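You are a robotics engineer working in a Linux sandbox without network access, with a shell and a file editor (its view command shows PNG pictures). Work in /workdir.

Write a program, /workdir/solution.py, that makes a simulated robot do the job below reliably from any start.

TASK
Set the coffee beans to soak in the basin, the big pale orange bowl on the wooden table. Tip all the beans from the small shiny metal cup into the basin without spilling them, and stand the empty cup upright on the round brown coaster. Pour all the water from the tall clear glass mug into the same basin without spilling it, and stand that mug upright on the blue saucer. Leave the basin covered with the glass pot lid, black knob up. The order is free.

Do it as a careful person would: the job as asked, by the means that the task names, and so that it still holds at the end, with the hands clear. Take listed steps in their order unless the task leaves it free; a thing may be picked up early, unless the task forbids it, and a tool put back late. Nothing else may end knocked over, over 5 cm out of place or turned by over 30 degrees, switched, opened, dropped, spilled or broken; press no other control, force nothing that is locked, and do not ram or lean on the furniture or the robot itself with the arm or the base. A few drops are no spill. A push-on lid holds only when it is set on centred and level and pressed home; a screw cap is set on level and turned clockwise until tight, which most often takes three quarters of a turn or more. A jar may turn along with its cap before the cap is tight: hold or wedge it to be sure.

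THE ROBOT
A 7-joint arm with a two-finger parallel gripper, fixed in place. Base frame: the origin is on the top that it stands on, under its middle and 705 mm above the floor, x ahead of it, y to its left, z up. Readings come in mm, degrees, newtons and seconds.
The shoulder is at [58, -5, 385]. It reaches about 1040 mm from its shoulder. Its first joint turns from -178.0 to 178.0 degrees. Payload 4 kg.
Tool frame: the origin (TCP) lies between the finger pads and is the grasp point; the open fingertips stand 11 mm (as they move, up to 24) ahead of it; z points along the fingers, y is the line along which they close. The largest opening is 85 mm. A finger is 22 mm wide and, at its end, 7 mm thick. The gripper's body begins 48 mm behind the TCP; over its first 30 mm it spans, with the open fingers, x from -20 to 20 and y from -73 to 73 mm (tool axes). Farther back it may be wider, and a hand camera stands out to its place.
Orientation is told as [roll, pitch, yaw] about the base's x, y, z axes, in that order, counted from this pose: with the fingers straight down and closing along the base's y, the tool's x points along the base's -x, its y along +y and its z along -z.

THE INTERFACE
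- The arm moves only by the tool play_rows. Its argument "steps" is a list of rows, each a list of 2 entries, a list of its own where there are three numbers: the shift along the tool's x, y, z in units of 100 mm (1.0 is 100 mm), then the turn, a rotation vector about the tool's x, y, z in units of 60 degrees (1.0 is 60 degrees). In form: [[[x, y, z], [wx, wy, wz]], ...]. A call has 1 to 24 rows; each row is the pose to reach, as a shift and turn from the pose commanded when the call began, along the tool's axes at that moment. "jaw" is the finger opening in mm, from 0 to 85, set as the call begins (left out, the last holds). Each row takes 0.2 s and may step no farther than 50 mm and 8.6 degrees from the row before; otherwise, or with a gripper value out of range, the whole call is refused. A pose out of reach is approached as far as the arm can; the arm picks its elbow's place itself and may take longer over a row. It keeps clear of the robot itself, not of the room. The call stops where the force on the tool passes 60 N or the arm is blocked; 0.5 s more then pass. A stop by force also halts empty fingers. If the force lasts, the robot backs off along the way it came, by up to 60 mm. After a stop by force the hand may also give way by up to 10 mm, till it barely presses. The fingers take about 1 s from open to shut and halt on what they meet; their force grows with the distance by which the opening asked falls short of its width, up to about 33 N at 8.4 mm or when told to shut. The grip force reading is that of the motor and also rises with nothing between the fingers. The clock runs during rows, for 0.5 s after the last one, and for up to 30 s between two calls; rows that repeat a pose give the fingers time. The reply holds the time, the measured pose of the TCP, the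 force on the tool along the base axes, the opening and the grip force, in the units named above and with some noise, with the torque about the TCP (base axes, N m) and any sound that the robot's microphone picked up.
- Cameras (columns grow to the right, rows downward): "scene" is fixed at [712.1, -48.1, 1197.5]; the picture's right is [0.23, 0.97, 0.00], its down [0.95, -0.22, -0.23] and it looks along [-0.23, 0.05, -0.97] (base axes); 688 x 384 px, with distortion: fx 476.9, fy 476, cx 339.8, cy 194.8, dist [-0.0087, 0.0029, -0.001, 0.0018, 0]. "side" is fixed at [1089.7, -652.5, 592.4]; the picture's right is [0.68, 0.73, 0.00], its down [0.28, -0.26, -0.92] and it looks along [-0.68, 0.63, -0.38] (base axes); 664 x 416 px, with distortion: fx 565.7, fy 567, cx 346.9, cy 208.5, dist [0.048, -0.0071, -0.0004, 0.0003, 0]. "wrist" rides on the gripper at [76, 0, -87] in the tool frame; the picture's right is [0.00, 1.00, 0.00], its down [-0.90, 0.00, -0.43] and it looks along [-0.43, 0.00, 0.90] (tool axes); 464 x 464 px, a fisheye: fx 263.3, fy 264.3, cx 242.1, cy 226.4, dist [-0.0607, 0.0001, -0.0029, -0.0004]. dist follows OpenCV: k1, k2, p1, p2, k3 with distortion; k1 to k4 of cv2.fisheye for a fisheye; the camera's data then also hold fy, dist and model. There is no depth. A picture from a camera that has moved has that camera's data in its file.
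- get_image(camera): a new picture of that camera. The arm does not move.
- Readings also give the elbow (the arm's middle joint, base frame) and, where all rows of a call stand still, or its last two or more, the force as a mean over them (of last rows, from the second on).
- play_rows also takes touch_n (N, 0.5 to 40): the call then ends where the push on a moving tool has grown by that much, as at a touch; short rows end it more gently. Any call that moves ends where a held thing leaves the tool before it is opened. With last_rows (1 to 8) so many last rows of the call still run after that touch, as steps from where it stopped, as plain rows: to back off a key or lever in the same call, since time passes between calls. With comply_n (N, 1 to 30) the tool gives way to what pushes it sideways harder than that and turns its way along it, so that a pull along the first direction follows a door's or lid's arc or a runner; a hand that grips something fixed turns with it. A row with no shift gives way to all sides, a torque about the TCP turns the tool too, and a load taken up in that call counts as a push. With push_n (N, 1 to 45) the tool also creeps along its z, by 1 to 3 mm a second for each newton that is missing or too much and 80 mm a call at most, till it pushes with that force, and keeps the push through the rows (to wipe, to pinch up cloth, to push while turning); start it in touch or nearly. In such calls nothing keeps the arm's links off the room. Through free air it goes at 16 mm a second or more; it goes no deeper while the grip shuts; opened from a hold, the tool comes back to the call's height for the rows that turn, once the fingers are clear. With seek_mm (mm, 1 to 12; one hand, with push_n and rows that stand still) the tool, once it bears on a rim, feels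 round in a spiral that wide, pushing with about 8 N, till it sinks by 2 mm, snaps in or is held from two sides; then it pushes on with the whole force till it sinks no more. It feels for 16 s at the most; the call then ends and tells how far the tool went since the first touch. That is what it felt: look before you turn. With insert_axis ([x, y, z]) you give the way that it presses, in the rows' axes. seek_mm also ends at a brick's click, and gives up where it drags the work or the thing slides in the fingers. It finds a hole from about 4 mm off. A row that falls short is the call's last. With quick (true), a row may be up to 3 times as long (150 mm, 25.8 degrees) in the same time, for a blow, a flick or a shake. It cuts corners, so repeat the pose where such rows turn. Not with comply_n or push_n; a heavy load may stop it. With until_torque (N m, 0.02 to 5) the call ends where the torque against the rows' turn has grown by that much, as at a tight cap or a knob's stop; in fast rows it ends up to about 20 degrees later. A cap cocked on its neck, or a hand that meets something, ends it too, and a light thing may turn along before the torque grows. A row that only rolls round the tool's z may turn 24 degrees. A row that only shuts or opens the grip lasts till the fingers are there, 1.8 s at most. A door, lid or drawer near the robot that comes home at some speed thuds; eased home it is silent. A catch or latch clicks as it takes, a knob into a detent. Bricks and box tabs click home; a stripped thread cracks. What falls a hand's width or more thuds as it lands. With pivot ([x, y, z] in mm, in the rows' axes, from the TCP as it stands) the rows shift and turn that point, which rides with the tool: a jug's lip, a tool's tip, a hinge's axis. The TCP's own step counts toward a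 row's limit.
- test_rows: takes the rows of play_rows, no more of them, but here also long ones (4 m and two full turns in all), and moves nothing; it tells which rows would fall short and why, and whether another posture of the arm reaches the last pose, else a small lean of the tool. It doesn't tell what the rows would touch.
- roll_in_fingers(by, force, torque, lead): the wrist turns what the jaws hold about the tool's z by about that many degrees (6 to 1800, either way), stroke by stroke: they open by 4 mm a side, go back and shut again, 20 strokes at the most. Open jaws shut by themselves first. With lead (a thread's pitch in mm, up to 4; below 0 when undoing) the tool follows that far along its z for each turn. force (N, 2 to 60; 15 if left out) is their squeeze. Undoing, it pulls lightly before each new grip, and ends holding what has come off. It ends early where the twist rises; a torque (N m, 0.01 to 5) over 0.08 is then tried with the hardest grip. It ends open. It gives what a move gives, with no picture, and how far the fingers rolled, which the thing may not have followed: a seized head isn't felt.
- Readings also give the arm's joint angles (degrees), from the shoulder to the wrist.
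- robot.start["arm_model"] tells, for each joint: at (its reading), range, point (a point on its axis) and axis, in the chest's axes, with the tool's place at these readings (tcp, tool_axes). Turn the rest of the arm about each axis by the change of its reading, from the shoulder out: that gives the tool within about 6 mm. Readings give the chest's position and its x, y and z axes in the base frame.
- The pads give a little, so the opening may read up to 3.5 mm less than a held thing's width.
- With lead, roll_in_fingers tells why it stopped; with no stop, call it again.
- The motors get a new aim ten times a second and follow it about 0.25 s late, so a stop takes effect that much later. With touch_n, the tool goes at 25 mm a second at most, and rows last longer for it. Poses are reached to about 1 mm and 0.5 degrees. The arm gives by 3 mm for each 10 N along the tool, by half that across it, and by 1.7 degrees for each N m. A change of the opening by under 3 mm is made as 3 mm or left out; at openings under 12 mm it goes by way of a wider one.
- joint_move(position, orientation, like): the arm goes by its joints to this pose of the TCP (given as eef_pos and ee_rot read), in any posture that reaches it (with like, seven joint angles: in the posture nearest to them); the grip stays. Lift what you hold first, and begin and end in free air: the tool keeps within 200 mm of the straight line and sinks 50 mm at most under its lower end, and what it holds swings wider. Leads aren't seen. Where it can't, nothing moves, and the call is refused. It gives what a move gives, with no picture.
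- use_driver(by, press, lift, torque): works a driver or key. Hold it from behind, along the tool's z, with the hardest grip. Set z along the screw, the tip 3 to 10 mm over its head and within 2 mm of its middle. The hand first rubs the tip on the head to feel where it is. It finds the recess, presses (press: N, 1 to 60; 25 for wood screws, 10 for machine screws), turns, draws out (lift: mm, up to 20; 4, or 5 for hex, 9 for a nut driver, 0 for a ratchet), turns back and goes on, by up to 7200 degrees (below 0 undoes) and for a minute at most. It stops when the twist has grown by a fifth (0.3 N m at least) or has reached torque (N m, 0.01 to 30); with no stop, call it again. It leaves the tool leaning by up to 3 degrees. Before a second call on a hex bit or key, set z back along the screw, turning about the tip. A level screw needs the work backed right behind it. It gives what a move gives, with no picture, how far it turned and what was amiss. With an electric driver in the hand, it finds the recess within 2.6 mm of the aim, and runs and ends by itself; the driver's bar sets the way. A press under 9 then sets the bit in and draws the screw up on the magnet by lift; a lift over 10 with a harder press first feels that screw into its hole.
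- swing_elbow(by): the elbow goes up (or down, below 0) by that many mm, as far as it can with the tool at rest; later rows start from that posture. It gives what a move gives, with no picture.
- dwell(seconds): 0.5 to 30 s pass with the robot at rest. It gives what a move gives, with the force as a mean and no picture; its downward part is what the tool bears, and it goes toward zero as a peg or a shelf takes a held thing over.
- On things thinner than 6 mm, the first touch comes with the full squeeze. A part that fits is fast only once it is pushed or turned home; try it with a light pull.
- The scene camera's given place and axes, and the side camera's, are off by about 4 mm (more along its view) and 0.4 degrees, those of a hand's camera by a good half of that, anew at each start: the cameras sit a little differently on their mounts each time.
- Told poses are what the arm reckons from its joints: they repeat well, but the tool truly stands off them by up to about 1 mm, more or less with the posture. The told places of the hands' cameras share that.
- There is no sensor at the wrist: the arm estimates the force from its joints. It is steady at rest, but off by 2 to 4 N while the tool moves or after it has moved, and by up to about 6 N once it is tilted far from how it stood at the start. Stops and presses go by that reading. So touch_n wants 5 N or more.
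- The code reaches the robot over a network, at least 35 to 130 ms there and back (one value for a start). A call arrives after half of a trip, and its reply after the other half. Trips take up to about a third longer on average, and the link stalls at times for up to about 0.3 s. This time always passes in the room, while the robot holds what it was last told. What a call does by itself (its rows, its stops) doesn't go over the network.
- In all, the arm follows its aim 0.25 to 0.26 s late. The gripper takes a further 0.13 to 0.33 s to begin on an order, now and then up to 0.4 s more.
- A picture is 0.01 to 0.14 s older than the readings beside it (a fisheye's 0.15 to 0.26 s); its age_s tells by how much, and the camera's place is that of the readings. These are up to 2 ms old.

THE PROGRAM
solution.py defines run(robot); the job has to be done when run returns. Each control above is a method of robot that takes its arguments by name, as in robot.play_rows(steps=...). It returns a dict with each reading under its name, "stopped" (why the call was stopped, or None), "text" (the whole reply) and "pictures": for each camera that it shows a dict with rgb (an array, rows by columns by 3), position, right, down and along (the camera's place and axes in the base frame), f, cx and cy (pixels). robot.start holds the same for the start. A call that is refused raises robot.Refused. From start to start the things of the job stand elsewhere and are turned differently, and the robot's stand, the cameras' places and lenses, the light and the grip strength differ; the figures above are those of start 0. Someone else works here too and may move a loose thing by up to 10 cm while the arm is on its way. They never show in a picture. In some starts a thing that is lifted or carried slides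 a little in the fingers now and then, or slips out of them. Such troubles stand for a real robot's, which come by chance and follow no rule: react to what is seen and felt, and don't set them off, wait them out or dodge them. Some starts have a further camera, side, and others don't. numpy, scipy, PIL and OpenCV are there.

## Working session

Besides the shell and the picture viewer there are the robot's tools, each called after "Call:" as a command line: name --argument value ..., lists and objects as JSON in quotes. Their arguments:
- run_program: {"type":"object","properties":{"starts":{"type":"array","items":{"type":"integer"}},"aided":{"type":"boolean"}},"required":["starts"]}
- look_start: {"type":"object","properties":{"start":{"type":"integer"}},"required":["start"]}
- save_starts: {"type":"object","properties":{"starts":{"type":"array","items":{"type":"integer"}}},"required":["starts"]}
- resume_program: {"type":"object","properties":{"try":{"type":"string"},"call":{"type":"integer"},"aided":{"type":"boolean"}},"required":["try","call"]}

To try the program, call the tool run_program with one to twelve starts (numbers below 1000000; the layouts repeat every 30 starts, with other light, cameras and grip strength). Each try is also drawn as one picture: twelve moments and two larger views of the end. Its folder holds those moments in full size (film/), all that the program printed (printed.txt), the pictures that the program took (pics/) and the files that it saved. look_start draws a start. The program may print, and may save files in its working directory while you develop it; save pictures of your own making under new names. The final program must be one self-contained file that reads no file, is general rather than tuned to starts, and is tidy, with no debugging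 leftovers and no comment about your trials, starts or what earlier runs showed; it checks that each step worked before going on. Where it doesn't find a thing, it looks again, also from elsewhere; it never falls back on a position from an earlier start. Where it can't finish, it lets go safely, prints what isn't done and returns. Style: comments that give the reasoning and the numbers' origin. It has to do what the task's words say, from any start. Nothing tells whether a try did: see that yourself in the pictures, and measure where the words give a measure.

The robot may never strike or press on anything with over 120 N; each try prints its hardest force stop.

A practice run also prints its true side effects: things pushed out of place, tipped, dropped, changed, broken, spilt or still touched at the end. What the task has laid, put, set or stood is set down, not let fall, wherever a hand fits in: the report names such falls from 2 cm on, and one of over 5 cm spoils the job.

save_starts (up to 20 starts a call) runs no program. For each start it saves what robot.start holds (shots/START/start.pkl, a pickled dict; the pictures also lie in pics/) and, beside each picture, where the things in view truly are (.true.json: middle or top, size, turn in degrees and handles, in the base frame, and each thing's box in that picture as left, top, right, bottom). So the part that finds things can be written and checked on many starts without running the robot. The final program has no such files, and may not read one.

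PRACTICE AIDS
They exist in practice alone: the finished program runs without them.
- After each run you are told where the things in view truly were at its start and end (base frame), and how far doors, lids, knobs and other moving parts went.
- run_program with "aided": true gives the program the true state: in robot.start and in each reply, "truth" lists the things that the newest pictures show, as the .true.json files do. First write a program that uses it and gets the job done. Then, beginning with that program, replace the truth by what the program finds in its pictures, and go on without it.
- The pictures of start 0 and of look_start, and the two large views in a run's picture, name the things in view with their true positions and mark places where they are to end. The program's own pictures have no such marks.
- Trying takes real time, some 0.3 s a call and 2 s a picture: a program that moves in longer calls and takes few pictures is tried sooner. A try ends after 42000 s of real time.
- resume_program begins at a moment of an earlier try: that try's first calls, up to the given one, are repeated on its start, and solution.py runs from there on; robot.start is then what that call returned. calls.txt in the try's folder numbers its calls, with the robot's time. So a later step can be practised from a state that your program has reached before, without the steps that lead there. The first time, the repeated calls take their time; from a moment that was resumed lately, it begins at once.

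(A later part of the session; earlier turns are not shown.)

```bash
cd /workdir && cat src/60_job.py
```

```text
# ----------------------------------------------------------------------------------------------
# The job.
# ----------------------------------------------------------------------------------------------

WIDTH = {"cup": 60.5, "mug": 78, "lid": 41.4}  # what the opening reads with the thing held
# How far off its target's middle a thing may stand: the cup's foot then lies wholly on the
# coaster, the mug's level in the saucer's well, and the lid's edge outside the basin's rim.
ON_TARGET = {"cup": 12, "mug": 12, "lid": 10}


class Job(Survey):
    def __init__(self, robot):
        super().__init__(robot)
        self.taken = None  # the Grip as it was when the fingers closed
        self.way_back = None  # the path that rights a tipped vessel
        self.poured_at = None  # the pose over the basin that the held vessel has come by
        self.doubts = set()

    def full(self, name):
        return name != "lid" and name not in self.emptied

    def done(self, name):
        return (name in self.standing() and not self.full(name) and self.where[name][2] > 0
                and distance(self.where[name], self.where[TARGET[name]]) < ON_TARGET[name])

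    def first_time(self, *doubt):
        """A weak sign of trouble is followed up once; if it comes again, it is a false one."""
        new = doubt not in self.doubts
        self.doubts.add(doubt)
        return new

    # -- checks --------------------------------------------------------------------------------

    def check_still_there(self, name, picture, slack):
        """A last look from the side, where only a match away from the known place counts.

        The mug shows by its water, whose unknown level blurs its place along the line of sight.
        """
        mark, along = ("water", 55) if name == "mug" else (None, slack + 6)
        score, place = self.search(name, picture, self.where[name], mark=mark)
        off = place - self.where[name]
        if abs(off @ self.arm.R[:, 1]) > slack or np.linalg.norm(off) > along:
            if score > 0.8 or score > 0.5 and self.first_time("moved", name):
                self.where[name] = place
                raise self.moved(name)

    def check_width(self):
        if abs(self.arm.gap - WIDTH[self.held.name]) > 5:
            raise Setback(f"the {self.held.name} has slipped out")

    def check_grip(self):
        """See how the thing lies in the fingers now, and give the picture for other uses."""
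        self.check_width()
        picture = self.wrist_picture()
        if self.held.name in RIM:
            *shift, swivel = fit_rim(picture, self.arm.here, self.held, 2)
            swivel *= abs(swivel) > 5  # the fit scatters by about 3 mm and 4 degrees
            if swivel or np.linalg.norm(shift) > 4:
                self.held = self.held.after_slide(shift, swivel)
        return picture

    def check_firm(self):
        """A full vessel that has slid far could swivel or drop as it is tipped: take it afresh."""
        now, then = self.held, self.taken
        slide = np.hypot(now.ahead, now.height - then.height)
        if self.full(now.name) and (slide > 16 or abs(now.dip - then.dip) > 16):
            self.recover()
            self.put_back()
            raise Setback(f"the {now.name} has slid in the fingers")

    def confirm(self, target):
        """Measure the target past the load; through the lid's glass, that needs no move."""
        arm, start, planned = self.arm, self.arm.here, self.where[target]
        found = self.held.name == "lid" and self.locate(target, self.check_grip())
        for _, pose in [] if found else self.planner.lookouts(self.held, arm.q, start, target):
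            arm.go(pose)
            found = self.locate(target, self.check_grip())
            arm.go(start)
            if found:
                break
        if not found and self.first_time("unseen", target):
            raise self.lost(target)
        if distance(planned, self.where[target]) > SLACK:
            raise self.moved(target)

    # -- taking and leaving --------------------------------------------------------------------

    def reach(self, options):
        """Go to the first grasp (cost, grip, azimuth, posture, ...) that the arm can get to."""
        for option in options:
            if self.arm.travel(option[3]):
                return option
        raise Setback("there is no way to grasp")

    def close_on(self, name, pose):
        """Feel the last of the way round a thing, and shut the fingers on it."""
        if self.arm.move(pose, speed=40, touch_n=8):
            self.unsure.add(name)
            raise Setback(f"the hand met something on its way round the {name}")
        if abs(self.arm.jaw(0) - WIDTH[name]) > 5:
            self.unsure.add(name)
            raise Setback(f"the fingers missed the {name}")

    def grasp(self, options):
        """Reach for a standing thing, measure it from there and take it; gives the option used."""
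        arm, option = self.arm, self.reach(options)
        grip, az = option[1:3]
        name, planned, picture = grip.name, self.where[grip.name], self.wrist_picture()
        if not self.locate(name, picture):
            raise self.lost(name)
        if self.done(name):
            raise Setback(f"the {name} stands well after all")
        if name == "cup" and self.mouth:
            raise Setback("the cup lies on its side")
        way = self.planner.approach(grip, self.where[name], az)
        if (distance(planned, self.where[name]) > SLACK
                or np.isinf(self.planner.follow(arm.q, way.split(2), [name])[1][0])):
            raise self.moved(name)
        if name == "mug":
            self.handle = handle_direction(picture, self.where[name], self.handle)
            if abs(wrap(self.handle - az - grip.handle)) > 12:
                raise Setback("the mug's handle points another way")
        arm.go(way[1:3])
        self.check_still_there(name, self.wrist_picture(), 9)
        self.close_on(name, way[3:])
        self.held, self.taken, self.poured_at = grip, grip, None
        if name == "cup" and not self.wrist_shift.any():
            # Centred by the fingers and still standing, its rim shows the wrist camera's error.
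            self.wrist_shift = -np.clip(fit_rim(self.wrist_picture(), arm.here, grip, 8)[:3], -8, 8)
        return option

    def turn_mug(self):
        """Turn the mug where it stands, just off the table, so that its handle points away."""
        _, grip, az, _, by = self.grasp(self.planner.twists(self.handle))
        place = self.where["mug"]
        turns = turn(UP, az + np.linspace(0, by, 9))
        self.arm.go(grip.tool(place + 3 * UP, turns), speed=20, spin=25)
        self.touch_down(place, az + by)
        self.arm.go(self.let_go(place, az + by), speed=100)

    def pick_up(self, name):
        """Grasp a thing and raise it gently, straight up, to the height at which it is carried."""
        for turns_left in (3, 2, 1, 0):
            handle = self.handle if name == "mug" else None
            options = self.planner.errands(name, self.full(name), handle)
            if options or name != "mug" or not turns_left:
                break
            self.turn_mug()
        _, grip, az, _ = self.grasp(options)
        way = self.planner.lift(grip, self.where[name], az)
        self.where[name] = at_height(way.p[-1], self.where[name][2])
        self.arm.go(way + grip.upright(at_height(way.p[-1], CARRY), az), speed=40)

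    def pick_up_fallen_cup(self):
        """Take the lying cup, and right it on the way to a posture that can set it down."""
        arm, planner = self.arm, self.planner
        az = self.reach(planner.grasps([FALLEN_GRIP], np.array(self.mouth)))[2]
        way = planner.approach(FALLEN_GRIP, self.where["cup"], az)
        self.unsure.add("cup")  # whatever goes wrong from here on, it is measured afresh
        arm.go(way[2:3])
        if greyness_of_end(self.wrist_picture(), self.where["cup"], az) < 0.25:
            self.mouth = [az + 180]
            raise Setback("the lying cup's mouth is not at this end")
        self.close_on("cup", way[3:])
        self.mouth, width = [], arm.gap
        arm.go(arm.shifted(CARRY * UP), speed=40)
        if arm.gap < width - 2:  # the pads are past its widest part, so it is laid down again
            arm.move(way[3:], speed=40, touch_n=6)
            raise Setback("the lying cup has slid in the fingers")
        self.held = self.taken = GRIPS["cup"][0]
        self.where["cup"] = planner.seat("coaster")
        self.unsure.discard("cup")
        options = [(cost + np.abs(q - arm.q).max() / 100, q)
                   for cost, _, _, q, _ in planner.grasps([self.held], AZIMUTHS)]
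        if not any(arm.travel(q, ["cup"], self.held.balls()) for _, q in cheapest(options, 12)):
            raise Setback("there is no way to right the cup")

    def carry_over(self, seat, ignore):
        """Carry what is held to high over a seat; gives the azimuth to set it down with, if any."""
        grip, arm = self.held, self.arm
        for _, az in self.planner.set_downs(grip, arm.q, arm.here, seat, ignore):
            way = self.planner.carry(grip, arm.here, grip.upright(seat, az, LIFT))
            if arm.can_follow(way):
                arm.go(way[:-2])
                return az
        return None

    def come_down(self, seat, az):
        """Lower what is held from the carrying height till it is borne; see touch_down."""
        above = self.held.upright(seat, az, LIFT)
        self.arm.go(self.planner.carry(self.held, self.arm.here, above)[-2:], speed=100)
        grip = self.held
        self.check_grip()
        if self.held != grip:
            self.arm.go(self.held.upright(seat, az, LIFT), speed=60)
        return self.touch_down(seat, az)

    def touch_down(self, seat, az):
        """Sink slowly till what is held is borne; gives how far over the seat that is."""
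        grip, arm = self.held, self.arm
        for _ in range(3):  # the force reading may jump in free air, so a high touch is repeated
            before = arm.p[2]
            if not arm.move(grip.upright(seat, az, -14), speed=12, touch_n=6):
                raise Setback(f"nothing bears the {grip.name}")
            self.check_width()
            high = arm.p[2] - grip.height - seat[2]
            if high < 6 or before - arm.p[2] < 2:
                break
        return high

    def let_go(self, seat, az):
        """Open the fingers; gives the way out, which ends looking down on the thing."""
        grip, self.held = self.held, None
        self.arm.jaw(85)
        self.where[grip.name] = seat
        if grip.handle is not None:
            self.handle = az + grip.handle
        way = self.planner.approach(grip, seat, az)[::-1]
        return Path(way.p + (self.arm.p - way.p[0]), way.R)[1:]

    def put_back(self):
        """Stand what is held on free ground, if need be going back by the way that it came."""
        name, arm = self.held.name, self.arm
        for place in self.planner.free_ground(name):
            ignore = [name] + [TARGET[name]] * bool(place[2])
            az = self.carry_over(place, ignore)
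            if az is None and self.poured_at:
                way, self.poured_at = self.planner.carry(self.held, arm.here, self.poured_at), None
                arm.go(way[:-2])
                az = self.carry_over(place, ignore)
            if az is not None:
                self.come_down(place, az)
                arm.go(self.let_go(place, az), speed=100)
                return
        raise Setback(f"there is no way to put the {name} back")

    # -- the steps of the task -----------------------------------------------------------------

    def pour(self):
        name, arm, planner = self.held.name, self.arm, self.planner
        for _, az, side, _ in planner.pours(self.held, arm.q, arm.here):
            tips = planner.tipping(self.held, az, side)[0]
            way = planner.carry(self.held, arm.here, tips[:1])
            if arm.can_follow(way + tips):
                break
        else:
            self.put_back()
            raise Setback(f"there is no way to pour from the {name} as it was held")
        arm.go(way[:-2])
        self.confirm("basin")
        self.check_firm()
        tips = planner.tipping(self.held, az, side)[0]
        self.way_back = tips[::-1]
        arm.go(tips[:6], spin=20)  # to 50 degrees, for a last look before anything leaves
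        self.check_still_there("basin", self.check_grip(), 20)
        self.check_firm()
        tips = planner.tipping(self.held, az, side)[0]
        self.way_back = tips[::-1]
        arm.go(tips[6:], spin=8)  # slowly, so that it trickles rather than gushes
        arm.rest(1.5)
        if name == "cup":
            self.check_width()
            empty = not beans_left(self.wrist_picture(), arm.here, self.held)
        else:  # water cannot stay in a mug that is seen to be tipped so far
            self.check_grip()
            axis = arm.R @ hand_axes(0, self.held.dip)[2]
            empty = axis[2] < np.cos(np.radians(EMPTY_TILT[name] + 8))
        if not empty:
            if self.first_time("not empty", name):
                raise Setback(f"the {name} is not yet empty")
            print(f"Not done: something seems to be left in the {name}.")
        self.emptied.add(name)
        arm.go(self.way_back)
        self.way_back, self.poured_at = None, tips[:1]

    def put_on_target(self):
        name, arm = self.held.name, self.arm
        target = TARGET[name]
        az = self.carry_over(self.planner.seat(target), [name, target])
        if az is None:
            self.put_back()
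            raise Setback(f"there is no way to the {target} with the {name} as it was held")
        self.confirm(target)
        seat = self.planner.seat(target)
        if self.come_down(seat, az) > 7 and self.first_time("high", name):
            raise Setback(f"the {name} met something over the {target}")
        way = self.let_go(seat, az)
        arm.go(way[:1], speed=80)
        if name != "lid":  # the lid's edge would be taken for the basin's
            picture = self.wrist_picture()
            if name == "cup":
                picture.hide([cylinder_points(seat, 34, seat[2] + np.array([0, 72]))])
            self.locate(target, picture)
        arm.go(way[1:], speed=120)
        if not self.locate(name, self.wrist_picture()):
            self.unsure.add(name)
            raise Setback(f"the {name} is not where it was set down")
        if not self.done(name):
            raise Setback(f"the {name} stands off the middle of the {target}")

    def recover(self):
        """Get to a safe state: what is held upright and lifted, or else the hand open and clear."""
        arm = self.arm
        if self.held and abs(arm.jaw(0) - WIDTH[self.held.name]) > 5:
            name, self.held = self.held.name, None
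            seat = self.planner.seat(TARGET[name])
            over_seat = distance(arm.p, seat) < SIZE[TARGET[name]][0]
            self.where[name] = at_height(arm.p, seat[2] if over_seat else 0)
            self.unsure.add(name)
        if self.way_back:
            nearest = np.abs(rotvec(self.way_back.R @ arm.R.T)).sum(1).argmin()
            arm.move(self.way_back[nearest:])
            self.way_back = None
        if not self.held and arm.gap < 80:
            arm.jaw(85)
        if not self.held and arm.p[2] < 200:
            arm.move(arm.shifted(-70 * arm.R[:, 2]), speed=60)
        arm.rise(260)
        if self.held:
            arm.move(Path(arm.p, hand_axes(bearing(arm.R), self.held.dip)))

    def attempt(self, step, *arguments):
        """Tells whether a step worked; if not, gets ready for another go."""
        try:
            step(*arguments)
            return True
        except (Setback, self.robot.Refused) as setback:
            print(f"Setback: {setback}.")
            self.recover()
            return False

    def errand(self, name):
        """Empty a vessel into the basin and stand it on its target, or put the lid on."""
        finished = self.emptied - {name}
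        self.survey(set(SIZE) - finished - {TARGET[other] for other in finished})
        if self.done(name):
            return
        if name == "cup" and self.mouth:
            self.pick_up_fallen_cup()
        elif not self.held:
            self.pick_up(name)
        self.check_grip()
        self.check_firm()
        if self.full(name):
            self.pour()
        self.put_on_target()

    def review(self):
        """See that all still stands; this also leaves the hand high and clear."""
        if "mug" in self.standing():
            known = self.where["mug"]
            self.inspect("mug")
            if distance(known, self.where["mug"]) < 20:  # within the error of a look from so high
                self.where["mug"] = known
        self.survey(set(SIZE))


def run(robot):
    job = Job(robot)
    for _ in range(3):  # later rounds take up what went wrong or was disturbed meanwhile
        for name in TARGET:
            if not job.done(name) and (name != "lid" or len(job.emptied) == 2):
                any(job.attempt(job.errand, name) for _ in range(6))
            if job.held and not any(job.attempt(job.put_back) for _ in range(3) if job.held):
                break
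        job.attempt(job.review)
        if job.held or all(job.done(name) for name in TARGET):
            break
    job.recover()
    for name, target in TARGET.items():
        if job.full(name):
            print(f"Not done: the {name} has not been emptied into the basin.")
        if not job.done(name):
            print(f"Not done: the {name} is not on the {target}.")
```

```bash
cd /workdir && cat src/10_geometry.py src/30_arm.py
```

```text
"""Set coffee beans to soak: empty the cup and the mug into the basin, stand them on the coaster
and the saucer, and cover the basin with the lid.

The scene camera tells roughly where the six things are, and the wrist camera measures each one
again just before it matters. Grasp, pour and set-down are chosen together on a model of the arm,
as a vessel cannot change hands half way. Every step is checked by sight, opening or force; one
that fails raises a Setback, on which the arm gets clear, looks afresh and goes on from there.
"""
import itertools
from dataclasses import dataclass, replace

import cv2
import numpy as np
from scipy import ndimage, optimize
from scipy.spatial.transform import Rotation

# ----------------------------------------------------------------------------------------------
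# Geometry. Lengths are in mm and angles in degrees, in the base frame; the table top is z = 0.
# ----------------------------------------------------------------------------------------------

UP = np.array([0.0, 0.0, 1.0])
FINGERS_DOWN = np.diag([-1.0, 1.0, -1.0])  # tool axes at ee_rot = [0, 0, 0]

# Outer radius and height of each thing, measured from pictures. The mug is without its handle.
SIZE = {"basin": (94, 86), "cup": (31.5, 70), "coaster": (48, 6),
        "mug": (39, 150), "saucer": (75, 16), "lid": (107, 56)}
HANDLE_REACH, HANDLE_TOP = 78, 130  # the mug's handle: from the mug's axis, and over its foot
FALLEN_AXIS = 30  # height of the cup's axis when it lies on its side
# Where each thing is to end, and how high its foot stands there. The mug stands in the saucer's
# well, and the domed lid's edge hangs a little below the basin's rim.
TARGET = {"cup": "coaster", "mug": "saucer", "lid": "basin"}
SEAT = {"coaster": 6, "saucer": 5, "basin": 86}


def wrap(angle):
    return (np.asarray(angle, float) + 180) % 360 - 180


def heading(angle):
    """Level unit vector(s) at this azimuth."""
    a = np.radians(angle)
    return np.stack([np.cos(a), np.sin(a), np.zeros_like(a)], -1)


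def azimuth(v):
    v = np.asarray(v, float)
    return np.degrees(np.arctan2(v[..., 1], v[..., 0]))


def turn(axis, angle):
    """Rotation matrices about unit axes; both arguments broadcast."""
    v = np.asarray(axis, float) * np.radians(angle)[..., None]
    return Rotation.from_rotvec(v.reshape(-1, 3)).as_matrix().reshape(v.shape + (3,))


def rotvec(R):
    return Rotation.from_matrix(R.reshape(-1, 3, 3)).as_rotvec().reshape(R.shape[:-1])


def apply(R, v):
    return (R @ np.asarray(v, float)[..., None])[..., 0]


def at_height(xy, z):
    return np.array([xy[0], xy[1], z], float)


def distance(a, b):
    """Level distance between places."""
    return np.linalg.norm(np.asarray(a)[..., :2] - np.asarray(b)[..., :2], axis=-1)


def hand_axes(az, dip):
    """Tool axes with the fingers pointing along azimuth az, dip below level, camera on top."""
    level = np.array([[0.0, 0, 1], [0, -1, 0], [1, 0, 0]])
    return turn(UP, az) @ turn([0, 1, 0], dip) @ level


def bearing(R):
    """The azimuth of hand_axes, read from the line along which the fingers close."""
    return azimuth(R[..., 1]) + 90


class Path:
    """Tool poses p[..., step, 3] and R[..., step, 3, 3]; leading axes hold alternatives."""

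    def __init__(self, p, R):
        p, R = np.asarray(p, float), np.asarray(R, float)
        shape = np.broadcast_shapes(p.shape[:-1], R.shape[:-2], (1,))
        self.p, self.R = np.broadcast_to(p, shape + (3,)), np.broadcast_to(R, shape + (3, 3))

    def __len__(self):
        return self.p.shape[-2]

    def __add__(self, other):
        lead = np.broadcast_shapes(self.p.shape[:-2], other.p.shape[:-2])
        p = [np.broadcast_to(a.p, lead + a.p.shape[-2:]) for a in (self, other)]
        R = [np.broadcast_to(a.R, lead + a.R.shape[-3:]) for a in (self, other)]
        return Path(np.concatenate(p, -2), np.concatenate(R, -3))

    def __getitem__(self, steps):
        return Path(self.p[..., steps, :], self.R[..., steps, :, :])

    def pick(self, index):
        return Path(self.p[index], self.R[index])

    def at(self, s):
        """Poses at the fractional steps s."""
        i = np.clip(np.floor(s).astype(int), 0, len(self) - 2)
        a, b, f = self[i], self[i + 1], (s - i)[:, None]
        w = rotvec(b.R @ a.R.swapaxes(-1, -2)) * f
        return Path(a.p + (b.p - a.p) * f, turn(w, np.degrees(1)) @ a.R)

    def split(self, parts):
        return self.at(np.linspace(0, len(self) - 1, parts * (len(self) - 1) + 1))

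    def extent(self):
        """Length and turn of each step."""
        w = rotvec(self[1:].R @ self[:-1].R.swapaxes(-1, -2))
        return (np.linalg.norm(np.diff(self.p, axis=-2), axis=-1),
                np.degrees(np.linalg.norm(w, axis=-1)))


# ----------------------------------------------------------------------------------------------
# The arm's kinematics, to foresee which grasps and pours it can follow to their end.
# ----------------------------------------------------------------------------------------------

class Kinematics:
    def __init__(self, start):
        model = start["arm_model"]
        chest, axes = np.array(start["chest position"]), np.array(start["chest axes"])
        self.zero, self.limits = np.array(model["at"]), np.array(model["range"], float)
        self.points = chest + np.array(model["point"]) @ axes
        self.axes = np.array(model["axis"]) @ axes
        self.axes /= np.linalg.norm(self.axes, axis=1, keepdims=True)
        self.tcp = chest + np.array(model["tcp"]) @ axes
        self.tool = Rotation.from_matrix((np.array(model["tool_axes"]) @ axes).T).as_matrix()
        self.shoulder = at_height(self.points[0], self.points[1, 2])
        chain = np.array([self.points[1], self.points[3], self.points[5], self.tcp])
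        self.upper, self.fore, self.hand = np.linalg.norm(np.diff(chain, axis=0), axis=1)

    def forward(self, q):
        """TCP, tool axes, and each joint's point and axis, for joint angles q[n, 7]."""
        R, t = np.tile(np.eye(3), (len(q), 1, 1)), np.zeros((len(q), 3))
        points, axes = np.empty((2, len(q), 7, 3))
        change = np.radians(q - self.zero)[..., None, None]
        for i in range(7):
            points[:, i], axes[:, i] = R @ self.points[i] + t, R @ self.axes[i]
            K = np.cross(np.eye(3), self.axes[i])
            R = R @ (np.eye(3) + np.sin(change[:, i]) * K + (1 - np.cos(change[:, i])) * (K @ K))
            t = points[:, i] - R @ self.points[i]
        return R @ self.tcp + t, R @ self.tool, points, axes

    def step(self, q, p, R):
        """One least-squares step toward the poses, which is close to how the arm itself moves.

        Also gives the pose error before the step (a radian counts as 300 mm) and the joint
        motion that a unit of tool motion costs, which soars near a singular posture.
        """
        tcp, tool, points, axes = self.forward(q)
        Jt = np.concatenate([np.cross(axes, tcp[:, None] - points) / 300, axes], -1)
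        error = np.concatenate([(p - tcp) / 300, rotvec(R @ tool.swapaxes(1, 2))], -1)
        G = np.linalg.inv(Jt.swapaxes(1, 2) @ Jt + 4e-4 * np.eye(6))
        q = q + np.clip(np.degrees(apply(Jt, apply(G, error))), -40, 40)
        return (np.clip(q, *self.limits.T), 300 * np.linalg.norm(error, axis=1),
                np.sqrt(np.trace(G, axis1=1, axis2=2)))

    def postures(self, p, R):
        """Elbow-up joint angles for poses p[n], R[n], and the index of the pose of each.

        The closed form for a spherical shoulder and wrist gives three leans of the elbow and
        both bends of the wrist; a few steps then take up the small offsets between the links.
        """
        combos = list(itertools.product(range(len(p)), (-35, 0, 35), (1, -1)))
        index, lean, bend = np.array(combos).T
        p, R, y = p[index], R[index], [0, 1, 0]
        u = p - self.hand * R[:, :, 2] - self.shoulder
        d = np.linalg.norm(u, axis=1)
        u /= d[:, None]

        def corner(a, b, opposite):
            return np.degrees(np.arccos(np.clip((a**2 + b**2 - opposite**2) / (2 * a * b), -1, 1)))

        def zyz(M, sign):
            return (azimuth(M[:, :2, 2] * sign), azimuth(M[:, 2, :2] * sign * [-1, 1]),
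                    np.ravel(sign) * np.degrees(np.arccos(np.clip(M[:, 2, 2], -1, 1))))

        q4 = 180 - corner(self.upper, self.fore, d)
        rise = np.degrees(np.arccos(u[:, 2])) - corner(self.upper, d, self.fore)
        upper = turn(u, lean) @ turn(UP, azimuth(u)) @ turn(y, rise)
        q1, q3, q2 = zyz(upper, np.where(rise < 0, -1, 1)[:, None])
        q5, q7, q6 = zyz((upper @ turn(y, q4)).swapaxes(1, 2) @ R @ turn(UP, 180), bend[:, None])
        q = np.clip(np.stack([q1, q2, -q3, q4, -q5, q6, -q7], 1), *self.limits.T)
        for _ in range(6):
            q, error, _ = self.step(q, p, R)
        return q[error < 1], index[error < 1]


# ----------------------------------------------------------------------------------------------
# Moving the arm.
# ----------------------------------------------------------------------------------------------

class Setback(Exception):
    """A step did not work; the job looks afresh and tries it again."""


class Arm:
    ROW_TIME, MOST_ROWS = 0.2, 24

    def __init__(self, robot, planner):
        self.robot, self.planner, self.kin = robot, planner, planner.kin
        self.note(robot.start)

    def note(self, reply):
        self.reply = reply
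        self.p, self.q = np.array(reply["eef_pos"], float), np.array(reply["joint angles"], float)
        roll_pitch_yaw = Rotation.from_euler("xyz", reply["ee_rot"], degrees=True)
        self.R = roll_pitch_yaw.as_matrix() @ FINGERS_DOWN
        self.gap = reply["finger_gap"]
        return reply["stopped"]

    @property
    def here(self):
        return Path(self.p, self.R)

    def shifted(self, by):
        return Path(self.p + by, self.R)

    def rows(self, path):
        """Poses as rows: shifts in units of 100 mm and turns in units of 60 degrees."""
        shifts = (path.p - self.p) @ self.R / 100
        turns = np.degrees(rotvec(self.R.T @ path.R)) / 60
        return np.stack([shifts, turns], 1).tolist()

    def move(self, path, speed=170, spin=30, **options):
        """Go through the poses at up to `speed` mm/s and `spin` deg/s; tells why it stopped, if so.

        The arm rests between two calls, so each call eases in and out over two rows.
        """
        path = self.here + path
        length, angle = path.extent()
        clock = np.r_[0, np.cumsum(np.maximum(length / speed, angle / spin) + 1e-6)] / self.ROW_TIME
        calls = int(np.ceil(clock[-1] / (self.MOST_ROWS - 2)))
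        count = int(np.ceil(clock[-1] / calls)) + 2
        pace = np.minimum(np.minimum(np.arange(count), np.arange(count)[::-1]) + 1, 3)
        for call in range(calls):
            times = (call + np.cumsum(pace) / pace.sum()) * clock[-1] / calls
            part = path.at(np.interp(times, clock, np.arange(len(path))))
            stopped = self.note(self.robot.play_rows(steps=self.rows(part), **options))
            if stopped:
                return stopped
        return None

    def go(self, path, **options):
        """A move that has to arrive."""
        stopped = self.move(path, **options)
        length, angle = (self.here + path[-1:]).extent()
        if stopped or length[0] > 8 or angle[0] > 4:
            raise Setback(f"a move fell short ({stopped or 'out of reach'})")

    def can_follow(self, path):
        """Ask the arm whether it could go through these poses, thinned out to one call's rows."""
        steps = np.unique(np.linspace(0, len(path) - 1, self.MOST_ROWS).round().astype(int))
        try:
            reply = self.robot.test_rows(steps=self.rows(path[steps]))
        except self.robot.Refused:
            return False
        return "every row is in reach" in reply["text"]

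    def jaw(self, opening):
        """Set the fingers; seven rows at rest cover their delay and about 1 s of travel."""
        rest = [[[0, 0, 0], [0, 0, 0]]] * 7
        self.note(self.robot.play_rows(steps=rest, jaw=opening))
        return self.gap

    def rise(self, height):
        if self.p[2] < height - 10:
            self.move(self.shifted((height - self.p[2]) * UP), speed=120)

    def rest(self, seconds):
        self.note(self.robot.dwell(seconds=seconds))

    def travel(self, goal, ignore=(), load=None):
        """Go to the posture `goal` by the joints, which tilts the hand; tells if it got there.

        The routes weighed rise at either end or not, and pass half way with the shoulder and the
        elbow as they come or set to hold the hand higher.
        """
        def lifted(q):
            p, R = self.kin.forward(q[None])[:2]
            p = p + max(380 - p[0, 2], 0) * UP
            for _ in range(6):
                q = self.kin.step(q.reshape(1, 7), p, R)[0][0]
            return q

        routes = []
        for a, b in itertools.product((self.q, lifted(self.q)), (goal, lifted(goal))):
            half = (a + b) / 2
            middles = [half - [0, back, 0, bend, 0, 0, 0]
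                       for back in (12, 25, 40) for bend in (-25, 0, 25)]
            middles += [np.r_[half[0], 10, 0, 85, half[4:]]]
            routes += [[self.q, a, *middle, b, goal] for middle in [[]] + [[m] for m in middles]]

        def cost(corners):
            legs = [(u, v) for u, v in zip(corners, corners[1:]) if np.abs(v - u).max() > 1]
            q = np.vstack([goal] + [np.linspace(u, v, 16)[1:] for u, v in legs])
            heights = self.kin.forward(q)[0][:, 2]
            sag = max(min(self.p[2], heights[0], 280) - heights.min(), 0)
            return (self.planner.posture_cost(q, ignore, load).max() + sag / 10
                    + sum(0.2 + np.abs(v - u).max() / 200 for u, v in legs))

        costs = [cost(route) for route in routes]
        if not np.isfinite(min(costs)):
            return False
        route = routes[int(np.argmin(costs))]
        return all(self.joint_leg(u, v) for u, v in zip(route, route[1:]))

    def joint_leg(self, start, goal):
        """Tells whether the arm got there.

        joint_move allows a bow of 200 mm and a sag of 50, so wide swings are halved.
        """
        if np.abs(goal - start).max() < 1:
            return True
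        tcp, tool = self.kin.forward(np.linspace(start, goal, 12))[:2]
        bow = np.linalg.norm(tcp - np.linspace(tcp[0], tcp[-1], 12), axis=1).max()
        if bow < 130 and tcp[:, 2].min() > min(tcp[0, 2], tcp[-1, 2]) - 30:
            angles = Rotation.from_matrix(tool[-1] @ FINGERS_DOWN).as_euler("xyz", degrees=True)
            try:
                stopped = self.note(self.robot.joint_move(
                    position=tcp[-1].tolist(), orientation=angles.tolist(), like=goal.tolist()))
            except self.robot.Refused:
                if np.abs(goal - start).max() < 40:
                    return False
            else:
                if stopped:
                    raise Setback(f"a move fell short ({stopped})")
                return True
        half = (start + goal) / 2
        return self.joint_leg(start, half) and self.joint_leg(half, goal)
```

```bash
cd /workdir && cat src/20_planner.py
```

```text
# ----------------------------------------------------------------------------------------------
# Planning: many grasps, pours and set-downs are followed through with the kinematics, and the
# one that stays farthest from joint ends, singular postures and obstacles is taken.
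# ----------------------------------------------------------------------------------------------

# Balls (x, y, z, radius; tool frame) that cover the open hand, measured from side pictures:
# fingers, linkage, palm, the box under it, the camera, the white module on top, the wrist.
HAND = np.array([(0, s * y, z, r) for s in (1, -1) for y, z, r in
                 ((48, 4, 14), (55, -25, 18), (55, -52, 23), (55, -78, 23))]
                + [(0, 0, -72, 30), (-34, 0, -102, 31), (82, 0, -97, 23), (54, 27, -150, 31),
                   (54, -27, -150, 31), (0, 0, -270, 50), (0, 0, -310, 65)]
                + [(0, 0, z, 42) for z in (-120, -155, -190, -230)], float)
CAMERA = np.array([76.0, 0, -87])  # the wrist camera in the tool frame
LINK_RADIUS = 55
# The robot's own stand, measured from pictures: its plate, the camera pole and the arm's column.
PLATE_MIDDLE, PLATE_HALF, PLATE_TOP = np.array([22, 43]), np.array([112, 175]), 105
POSTS = [(-50, 165, 32, 1200), (60, 0, 55, 440)]
# Ground farther than this from every known thing may hold other things, up to about this high.
KNOWN_GROUND, CLUTTER_TOP = 170, 240
CEILING = 1000  # the scene camera hangs over the table from about 1100 up
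AZIMUTHS = np.arange(-180, 180, 15.0)
LIFT = 30  # this far over its seat a thing is free of it
CARRY = SIZE["basin"][1] + 35  # a carried thing's foot passes at least this high
LIFTING_REACH = 840  # at about 880, arm and full mug together take all the shoulder's torque


@dataclass
class Grip:
    """How an upright thing is held: fingers dipping by `dip`, the TCP `height` over its foot."""
    name: str
    dip: float
    height: float
    handle: float = None  # azimuth of the handle, from the direction of the fingers
    ahead: float = 0.0  # how far the TCP lies beyond the thing's axis

    def tool(self, foot, axes):
        """Tool poses for poses of the thing, whose x axis runs along the fingers."""
        return Path(foot + apply(axes, [self.ahead, 0, self.height]), axes @ hand_axes(0, self.dip))

    def upright(self, place, az, rise=0):
        return self.tool(place + rise * UP, turn(UP, np.asarray(az)[..., None]))

    def in_tool(self, points):
        """Points given from the thing's foot, in the tool frame."""
        return (np.asarray(points) - [self.ahead, 0, self.height]) @ hand_axes(0, self.dip)

    def after_slide(self, shift, swivel):
        """The grip once the rim has shifted (tool frame) and the thing swivelled in the pads."""
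        top, dip = SIZE[self.name][1], self.dip + swivel
        if self.name == "cup":  # any flatter, the hand would meet the table before the cup does
            dip = max(dip, 22)
        x, _, z = hand_axes(0, dip) @ (self.in_tool(top * UP) + shift)
        return replace(self, dip=dip, ahead=-x, height=top - z)

    def balls(self):
        """Balls that cover the held thing's outline, in the tool frame."""
        radius, top = SIZE[self.name]
        points = [(radius - 8) * heading(a) + [0, 0, z] for a in range(0, 360, 30)
                  for z in np.linspace(8, top - 8, 1 + top // 35)]
        if self.handle is not None:
            points += [(HANDLE_REACH - 8) * heading(self.handle) + [0, 0, z]
                       for z in (45, 70, 95, HANDLE_TOP - 8)]
        return np.column_stack([self.in_tool(points), np.full(len(points), 10.0)])


# The vessels are held from the side near their centres of mass, so that they don't swivel when
# tipped. The cup's grips dip enough to keep the wrist off the table, the mug's little enough to
# keep the palm off the glass. The lid is held by its knob, with the fingertips just off its dome.
GRIPS = {"cup": [Grip("cup", 25, 42), Grip("cup", 35, 42)],
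         "mug": [Grip("mug", 18, 76), Grip("mug", 18, 92)],
         "lid": [Grip("lid", 90, 56), Grip("lid", 65, 57)]}
RIM_GRIPS = [Grip("mug", 25, 143), Grip("mug", 40, 142)]  # over the handle, to turn the mug by
# The cup's first grip, turned by 90 degrees along with a cup that lies with its mouth ahead.
FALLEN_GRIP = Grip("cup", 115, FALLEN_AXIS, ahead=7)
# Nothing leaves either vessel before a tilt of 60 degrees. Beans have left the cup by 110 degrees
# and water the mug by 100; 20 more make sure.
EMPTY_TILT = {"cup": 110, "mug": 100}
POUR_SIDES = {"cup": range(-60, 61, 30), "mug": range(-90, 91, 30)}  # from the fingers' direction


def place_balls(balls, p, R):
    return p[..., None, :] + balls[:, :3] @ R.swapaxes(-1, -2)


def gap_to_post(points, x, y, radius, top):
    beside = np.hypot(points[..., 0] - x, points[..., 1] - y) - radius
    above = points[..., 2] - top
    return np.where((beside > 0) & (above > 0), np.hypot(beside, above), np.maximum(beside, above))


def shortfall(value, enough):
    """A cost of 0 where the value is enough, growing to 1 as it falls to zero."""
    return np.maximum(1 - value / enough, 0) ** 2


def cheapest(options, keep):
    return sorted(options, key=lambda option: option[0])[:keep]


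class Planner:
    def __init__(self, kinematics, where):
        self.kin = kinematics
        self.where = where  # name -> the middle of each thing's foot, kept up by the caller

    def seat(self, target):
        return at_height(self.where[target], SEAT[target])

    def free_ground(self, name):
        """Free places for a thing: its own, then some toward the others, and so on the table."""
        home, middle = self.where[name], np.mean(list(self.where.values()), 0)
        places = [home] + [at_height(home + f * (middle - home), 0) for f in np.linspace(0.2, 1, 5)]
        return [place for place in places if place[2] > 0 or all(
            distance(place, self.where[other]) > SIZE[name][0] + SIZE[other][0]
            for other in self.where if other != name)]

    def posts(self, ignore):
        """The things as upright cylinders; the lid as its flat glass and its knob."""
        found = []
        for name, (x, y, foot) in self.where.items():
            if name not in ignore:
                shapes = {"lid": [(SIZE["lid"][0], 28), (20, SIZE["lid"][1])],
                          "mug": [SIZE["mug"], (HANDLE_REACH, HANDLE_TOP)]}.get(name, [SIZE[name]])
                found += [(x, y, radius, foot + top) for radius, top in shapes]
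        return found

    def clearance(self, points, radii, ignore):
        """Least gap between the balls and the things on the table or the robot's stand."""
        outside = np.abs(points[..., :2] - PLATE_MIDDLE) - PLATE_HALF
        outside = np.concatenate([outside, points[..., 2:] - PLATE_TOP], -1)
        gap = np.linalg.norm(np.maximum(outside, 0), axis=-1)
        for post in POSTS + self.posts(ignore):
            gap = np.minimum(gap, gap_to_post(points, *post))
        return (gap - radii).min(-1)

    def posture_cost(self, q, ignore=(), load=None):
        """Cost of the postures q[n, 7]; infinite where one is at a joint's end or too near."""
        tcp, tool, joints, _ = self.kin.forward(q)
        hand = place_balls(HAND, tcp, tool)
        fore = joints[:, 5:6] + (joints[:, 3:4] - joints[:, 5:6]) * np.linspace(0.2, 1, 5)[:, None]
        upper = joints[:, 3:4] + (joints[:, 1:2] - joints[:, 3:4]) * np.c_[[0.2, 0.4]]
        balls = np.concatenate([hand, fore, upper], 1)
        radii = np.concatenate([HAND[:, 3], np.full(7, LINK_RADIUS)])
        gap = np.minimum(self.clearance(balls, radii, ignore), (balls[..., 2] - radii).min(1) + 10)
        gap = np.minimum(gap, CEILING - (balls[..., 2] + radii).max(1))
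        if load is not None:
            gap = np.minimum(gap, self.clearance(place_balls(load, tcp, tool), load[:, 3], ignore))
        known = np.array([place[:2] for place in self.where.values()] + [PLATE_MIDDLE])
        astray = distance(balls[:, :, None], known).min(-1) + radii
        depth = np.minimum(astray - KNOWN_GROUND, CLUTTER_TOP - (balls[..., 2] - radii)).max(1)
        margin = np.minimum(q - self.kin.limits[:, 0], self.kin.limits[:, 1] - q).min(1)
        cost = (4 * shortfall(gap, 40) + 4 * shortfall(margin, 25)
                + (np.maximum(depth, 0) / 100) ** 2 + shortfall(joints[:, 3, 2] - 250, 250) * 4)
        return np.where((gap < 4) | (margin < 3), np.inf, cost)

    def follow(self, q, path, ignore=(), load=None):
        """Follow path[n] from the postures q[n]: the postures at the end and the worst cost."""
        lead = np.broadcast_shapes(q.shape[:-1], path.p.shape[:-2], (1,))
        q, cost = np.broadcast_to(q, lead + (7,)).copy(), np.zeros(lead)
        p = np.broadcast_to(path.p, lead + path.p.shape[-2:])
        R = np.broadcast_to(path.R, lead + path.R.shape[-3:])
        for i in range(len(path)):
            live = np.flatnonzero(np.isfinite(cost))
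            if not len(live):
                break
            now = q[live]
            for _ in range(3):
                now, error, effort = self.kin.step(now, p[live, i], R[live, i])
            here = self.posture_cost(now, ignore, load) + (effort / 8) ** 2
            q[live], cost[live] = now, np.maximum(cost[live], np.where(error > 3, np.inf, here))
        return q, cost

    # -- paths ---------------------------------------------------------------------------------

    def swing(self, start, end, steps=12):
        """Paths between poses that differ by a turn about the vertical, round the column."""
        f = np.linspace(0, 1, steps + 1)
        a, b = start.p - self.kin.shoulder, end.p - self.kin.shoulder
        sweep = wrap(azimuth(b) - azimuth(a))
        reach = np.hypot(a[..., 0], a[..., 1]) * (1 - f) + np.hypot(b[..., 0], b[..., 1]) * f
        height = a[..., 2] * (1 - f) + b[..., 2] * f
        p = reach[..., None] * heading(azimuth(a) + sweep * f) + height[..., None] * UP
        yaw = sweep + wrap(bearing(end.R) - bearing(start.R) - sweep)
        return Path(self.kin.shoulder + p, turn(UP, yaw * f) @ start.R)

    def carry(self, grip, start, end):
        """From the pose `start` straight up, where the thing is upright, round, and down to `end`.

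        The foot clears by 35 mm the basin and whatever stands within a hand's length of the way.
        """
        way = self.swing(start, end).p.reshape(-1, 3)
        foot = max([CARRY] + [top + 35 for x, y, radius, top in self.posts([grip.name])
                              if distance(way, (x, y)).min() < radius + 150])
        a, b = (Path(np.maximum(e.p, [-np.inf, -np.inf, foot + grip.height]),
                     hand_axes(bearing(e.R), grip.dip)) for e in (start, end))
        return (start + a).split(2)[:-1] + self.swing(a, b) + (b + end).split(2)[1:]

    def lift(self, grip, place, az):
        """Two poses: just off the table and drawn in to where the arm can raise it, and lifted."""
        inward = at_height(self.kin.shoulder - place, 0)
        near = place + inward * max(1 - LIFTING_REACH / np.linalg.norm(inward), 0) * (place[2] == 0)
        return grip.upright(near, az, 4) + grip.upright(near, az, LIFT)

    @staticmethod
    def approach(grip, place, az):
        """Four poses: looking down on the thing, drawn back, 85 mm short of it, and round it."""
        grasp, top = grip.upright(place, az), place[2] + SIZE[grip.name][1]
        ready = Path(grasp.p - 85 * grasp.R[..., 2], grasp.R)
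        # From a dip of 45 degrees on, the camera sees straight down past the palm. The view is
        # from 20 mm short of the axis and 180 mm over the top, with the fingers 50 mm above it.
        az = np.asarray(az)[..., None]
        axes = hand_axes(az, max(grip.dip, 45))
        view = Path(at_height(place, top + 180) - 20 * heading(az) - apply(axes, CAMERA), axes)
        if grip is FALLEN_GRIP:  # leaning back so far, the camera cannot look straight down
            view = Path(grasp.p - 150 * grasp.R[..., 2], grasp.R)
        back = Path(np.maximum(ready.p, [-np.inf, -np.inf, top + 45]),
                    hand_axes(az, max(grip.dip, 35)))
        return view + back + ready + grasp

    def tipping(self, grip, az, side):
        """Tip the vessel toward `side` of the fingers' direction az, with its lip over the basin.

        The lip stays 25 mm short of the basin's middle, as what leaves it flies on a little. From
        70 degrees on, where pouring begins, it is as low as keeps vessel and hand 14 mm clear of
        the rim. Before that they keep 35 mm, as the foot then passes the rim, and a swivel in the
        pads shifts it most. Gives a pose for every 10 degrees, and the lip's height while pouring.
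        """
        radius, top = SIZE[grip.name]
        tilts = np.arange(0, EMPTY_TILT[grip.name] + 21, 10.0)
        axes = turn(heading(side + 90), tilts)
        feet = -25 * heading(side) - apply(axes, radius * heading(side) + top * UP)
        local = grip.tool(feet, axes)
        balls = np.vstack([HAND, grip.balls()])
        points = place_balls(balls, local.p, local.R)
        room = balls[:, 3] + np.interp(tilts, (50, 70), (35, 14))[:, None]
        beside = np.maximum(np.hypot(points[..., 0], points[..., 1]) - SIZE["basin"][0], 0)
        over_rim = SIZE["basin"][1] + np.sqrt(np.maximum(room**2 - beside**2, 0))
        lip = (np.where(beside < room, over_rim, room + 15) - points[..., 2]).max(1)
        yaw = turn(UP, np.asarray(az)[..., None])
        feet = self.where["basin"] + apply(yaw, feet + lip[:, None] * UP)
        return grip.tool(feet, yaw @ axes), lip[tilts >= 70].mean()

    # -- choices, each as a list of tuples that begin with their cost, cheapest first ------------

    def overviews(self, place, q):
        """Postures with the camera 430 mm over a place and the hand over all: (cost, posture).

        At a low dip the fingers hide more of the ground; at the end of its reach the arm has to
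        look from short of the place.
        """
        az, dip, short = np.array(list(itertools.product(AZIMUTHS[::2], (45, 65, 85), (20, 100)))).T
        axes = hand_axes(az, dip)
        cameras = at_height(place, 430) - short[:, None] * heading(az)
        postures, index = self.kin.postures(cameras - apply(axes, CAMERA), axes)
        if not len(postures):
            return []
        cost = self.posture_cost(postures) + np.abs(postures - q).max(1) / 100
        cost += (shortfall(dip - 45, 20) / 2 + short / 40)[index]
        return cheapest([(c, posture) for c, posture in zip(cost, postures) if np.isfinite(c)], 4)

    def lookouts(self, grip, q, start, target):
        """Poses near `start` that show the target past the held thing: (cost, pose).

        The camera sees freely along a line 6 degrees above the fingers' direction. To point that
        line downward, a vessel is pitched, though well short of spilling.
        """
        pitches = (0,) if grip.name == "lid" else (30, 45)
        options = np.array(list(itertools.product(range(-60, 61, 30), pitches, (30, 110))), float)
        axes = hand_axes(bearing(start.R[0]) + options[:, 0], grip.dip + options[:, 1])
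        cameras = start.p[0] + options[:, 2:] * UP + apply(axes, CAMERA)
        sight = apply(axes @ turn([0, 1, 0], -6), UP)
        spot = at_height(self.where[target], SIZE[target][1])
        cameras = spot + sight * (cameras[:, 2:] - spot[2]) / sight[:, 2:]
        poses = Path((cameras - apply(axes, CAMERA))[:, None], axes[:, None])
        way = (start + poses).split(5)
        cost = self.follow(q, way[1:], [grip.name], grip.balls())[1]
        cost += sum(part.sum(1) for part in way.extent()) / 200
        return cheapest([(cost[i], poses.pick(i)) for i in np.flatnonzero(np.isfinite(cost))], 2)

    def grasps(self, grips, azimuths):
        """Ways to reach and lift: (cost, grip, azimuth, first posture, last posture)."""
        found = []
        for grip in grips:
            place = self.where[grip.name]
            path = self.approach(grip, place, azimuths) + self.lift(grip, place, azimuths)
            first, index = self.kin.postures(path.p[:, 0], path.R[:, 0])
            if len(first):
                last, cost = self.follow(first, path.split(2).pick(index), [grip.name])
                found += [(cost[i], grip, azimuths[index[i]], first[i], last[i])
                          for i in np.flatnonzero(np.isfinite(cost))]
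        return cheapest(found, None)

    def pours(self, grip, q, start):
        """Ways to carry from the pose `start` and pour: (cost, azimuth, side, posture there)."""
        found = []
        for side in POUR_SIDES[grip.name]:
            if grip.handle is not None and abs(wrap(side - grip.handle)) < 60:
                continue  # the handle would hang under the stream
            tips, lip = self.tipping(grip, AZIMUTHS, side)
            wrists = tips.p - self.kin.hand * tips.R[..., 2] - self.kin.shoulder
            reach = np.linalg.norm(wrists, axis=-1).max(1)
            k = np.flatnonzero(reach < self.kin.upper + self.kin.fore)
            if not len(k):
                continue
            way = self.carry(grip, start, tips[:1].pick(k))
            over, cost = self.follow(q, way[1:], [grip.name], grip.balls())
            cost += self.follow(over, tips.pick(k), [grip.name, "basin"], grip.balls())[1]
            cost += (lip - 100) / 40  # the longer the fall, the more splash
            cost += max(abs(side) - 60, 0) / 30  # tipped sideways, the camera looks past the basin
            cost += way.extent()[1].sum(1) / 300  # less turning on the way is calmer
            found += [(cost[i], AZIMUTHS[k[i]], side, over[i])
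                      for i in np.flatnonzero(np.isfinite(cost))]
        return cheapest(found, 6)

    def set_downs(self, grip, q, start, seat, ignore):
        """Ways to carry from the pose `start` to a seat, set down and leave: (cost, azimuth)."""
        way = self.carry(grip, start, grip.upright(seat, AZIMUTHS, LIFT))
        over, cost = self.follow(q, way[1:], ignore, grip.balls())
        cost += self.follow(over, self.approach(grip, seat, AZIMUTHS)[::-1].split(2), ignore)[1]
        cost += way.extent()[1].sum(1) / 300
        return cheapest([(c, az) for c, az in zip(cost, AZIMUTHS) if np.isfinite(c)], 6)

    def errands(self, name, pour, handle=None):
        """Grasps that go on to a pour, if asked, and a set-down: (cost, grip, azimuth, posture).

        The mug's handle has to point away from the hand: within 55 degrees it stays beyond the
        fingertips, and up to 80 they enter its opening, which is 65 mm high.
        """
        azimuths = AZIMUTHS if handle is None else handle + np.arange(-80, 81, 10.0)
        options = []
        for cost, grip, az, first, lifted in self.grasps(GRIPS[name], azimuths):
            if handle is not None:
                grip = replace(grip, handle=float(wrap(handle - az)))
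                cost += max(abs(grip.handle) - 55, 0) / 20 + (grip.height - 76) / 40
            if cost < 5 or handle is None:  # rather than take the mug awkwardly, it is turned first
                options.append((cost, grip, az, first, lifted))
        found, target = [], TARGET[name]
        for cost, grip, az, first, lifted in cheapest(options, 60):
            if len(found) >= 16:
                break
            start = self.lift(grip, self.where[name], az)[-1:]
            stages = [(0, lifted, start)] if not pour else [
                (more, over, self.tipping(grip, az_over, side)[0][:1])
                for more, az_over, side, over in self.pours(grip, lifted, start)[:1]]
            for more, q, pose in stages:
                for last, _ in self.set_downs(grip, q, pose, self.seat(target), [name, target])[:1]:
                    found.append((cost + more + last, grip, az, first))
        return cheapest(found, 4)

    def twists(self, handle):
        """Ways to turn the mug on the spot so it can be taken: (cost, grip, az, posture, turn)."""
        place, found = self.where["mug"], []
        wanted = np.array([(c, az) for c, _, az, _, _ in self.grasps(GRIPS["mug"], AZIMUTHS)])
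        if not len(wanted):
            return []
        # From 55 to 115 degrees off the fingers' direction, the handle would lie under a finger.
        offsets = np.r_[np.arange(-50, 51, 10.0), np.arange(120, 241, 10.0)]
        turns = np.r_[np.arange(-120, -10, 10.0), np.arange(20, 121, 10.0)]
        off = np.abs(wrap(handle + turns[:, None] - wanted[:, 1]))
        left = (wanted[:, 0] + np.maximum(off - 50, 0) / 12).min(1) + np.abs(turns) / 100
        for cost, grip, az, first, lifted in self.grasps(RIM_GRIPS, handle - offsets)[:24]:
            grip = replace(grip, handle=float(wrap(handle - az)))
            way = grip.tool(place + 3 * UP, turn(UP, az + np.outer(turns, np.linspace(0, 1, 9))))
            q, more = self.follow(lifted, way, ["mug"], grip.balls())
            leave = self.approach(grip, place, az + turns)[::-1]
            total = cost + np.maximum(more, self.follow(q, leave, ["mug"])[1]) + left
            if np.isfinite(total.min()):
                found.append((total.min(), grip, az, first, turns[total.argmin()]))
        return cheapest(found, 4)
```

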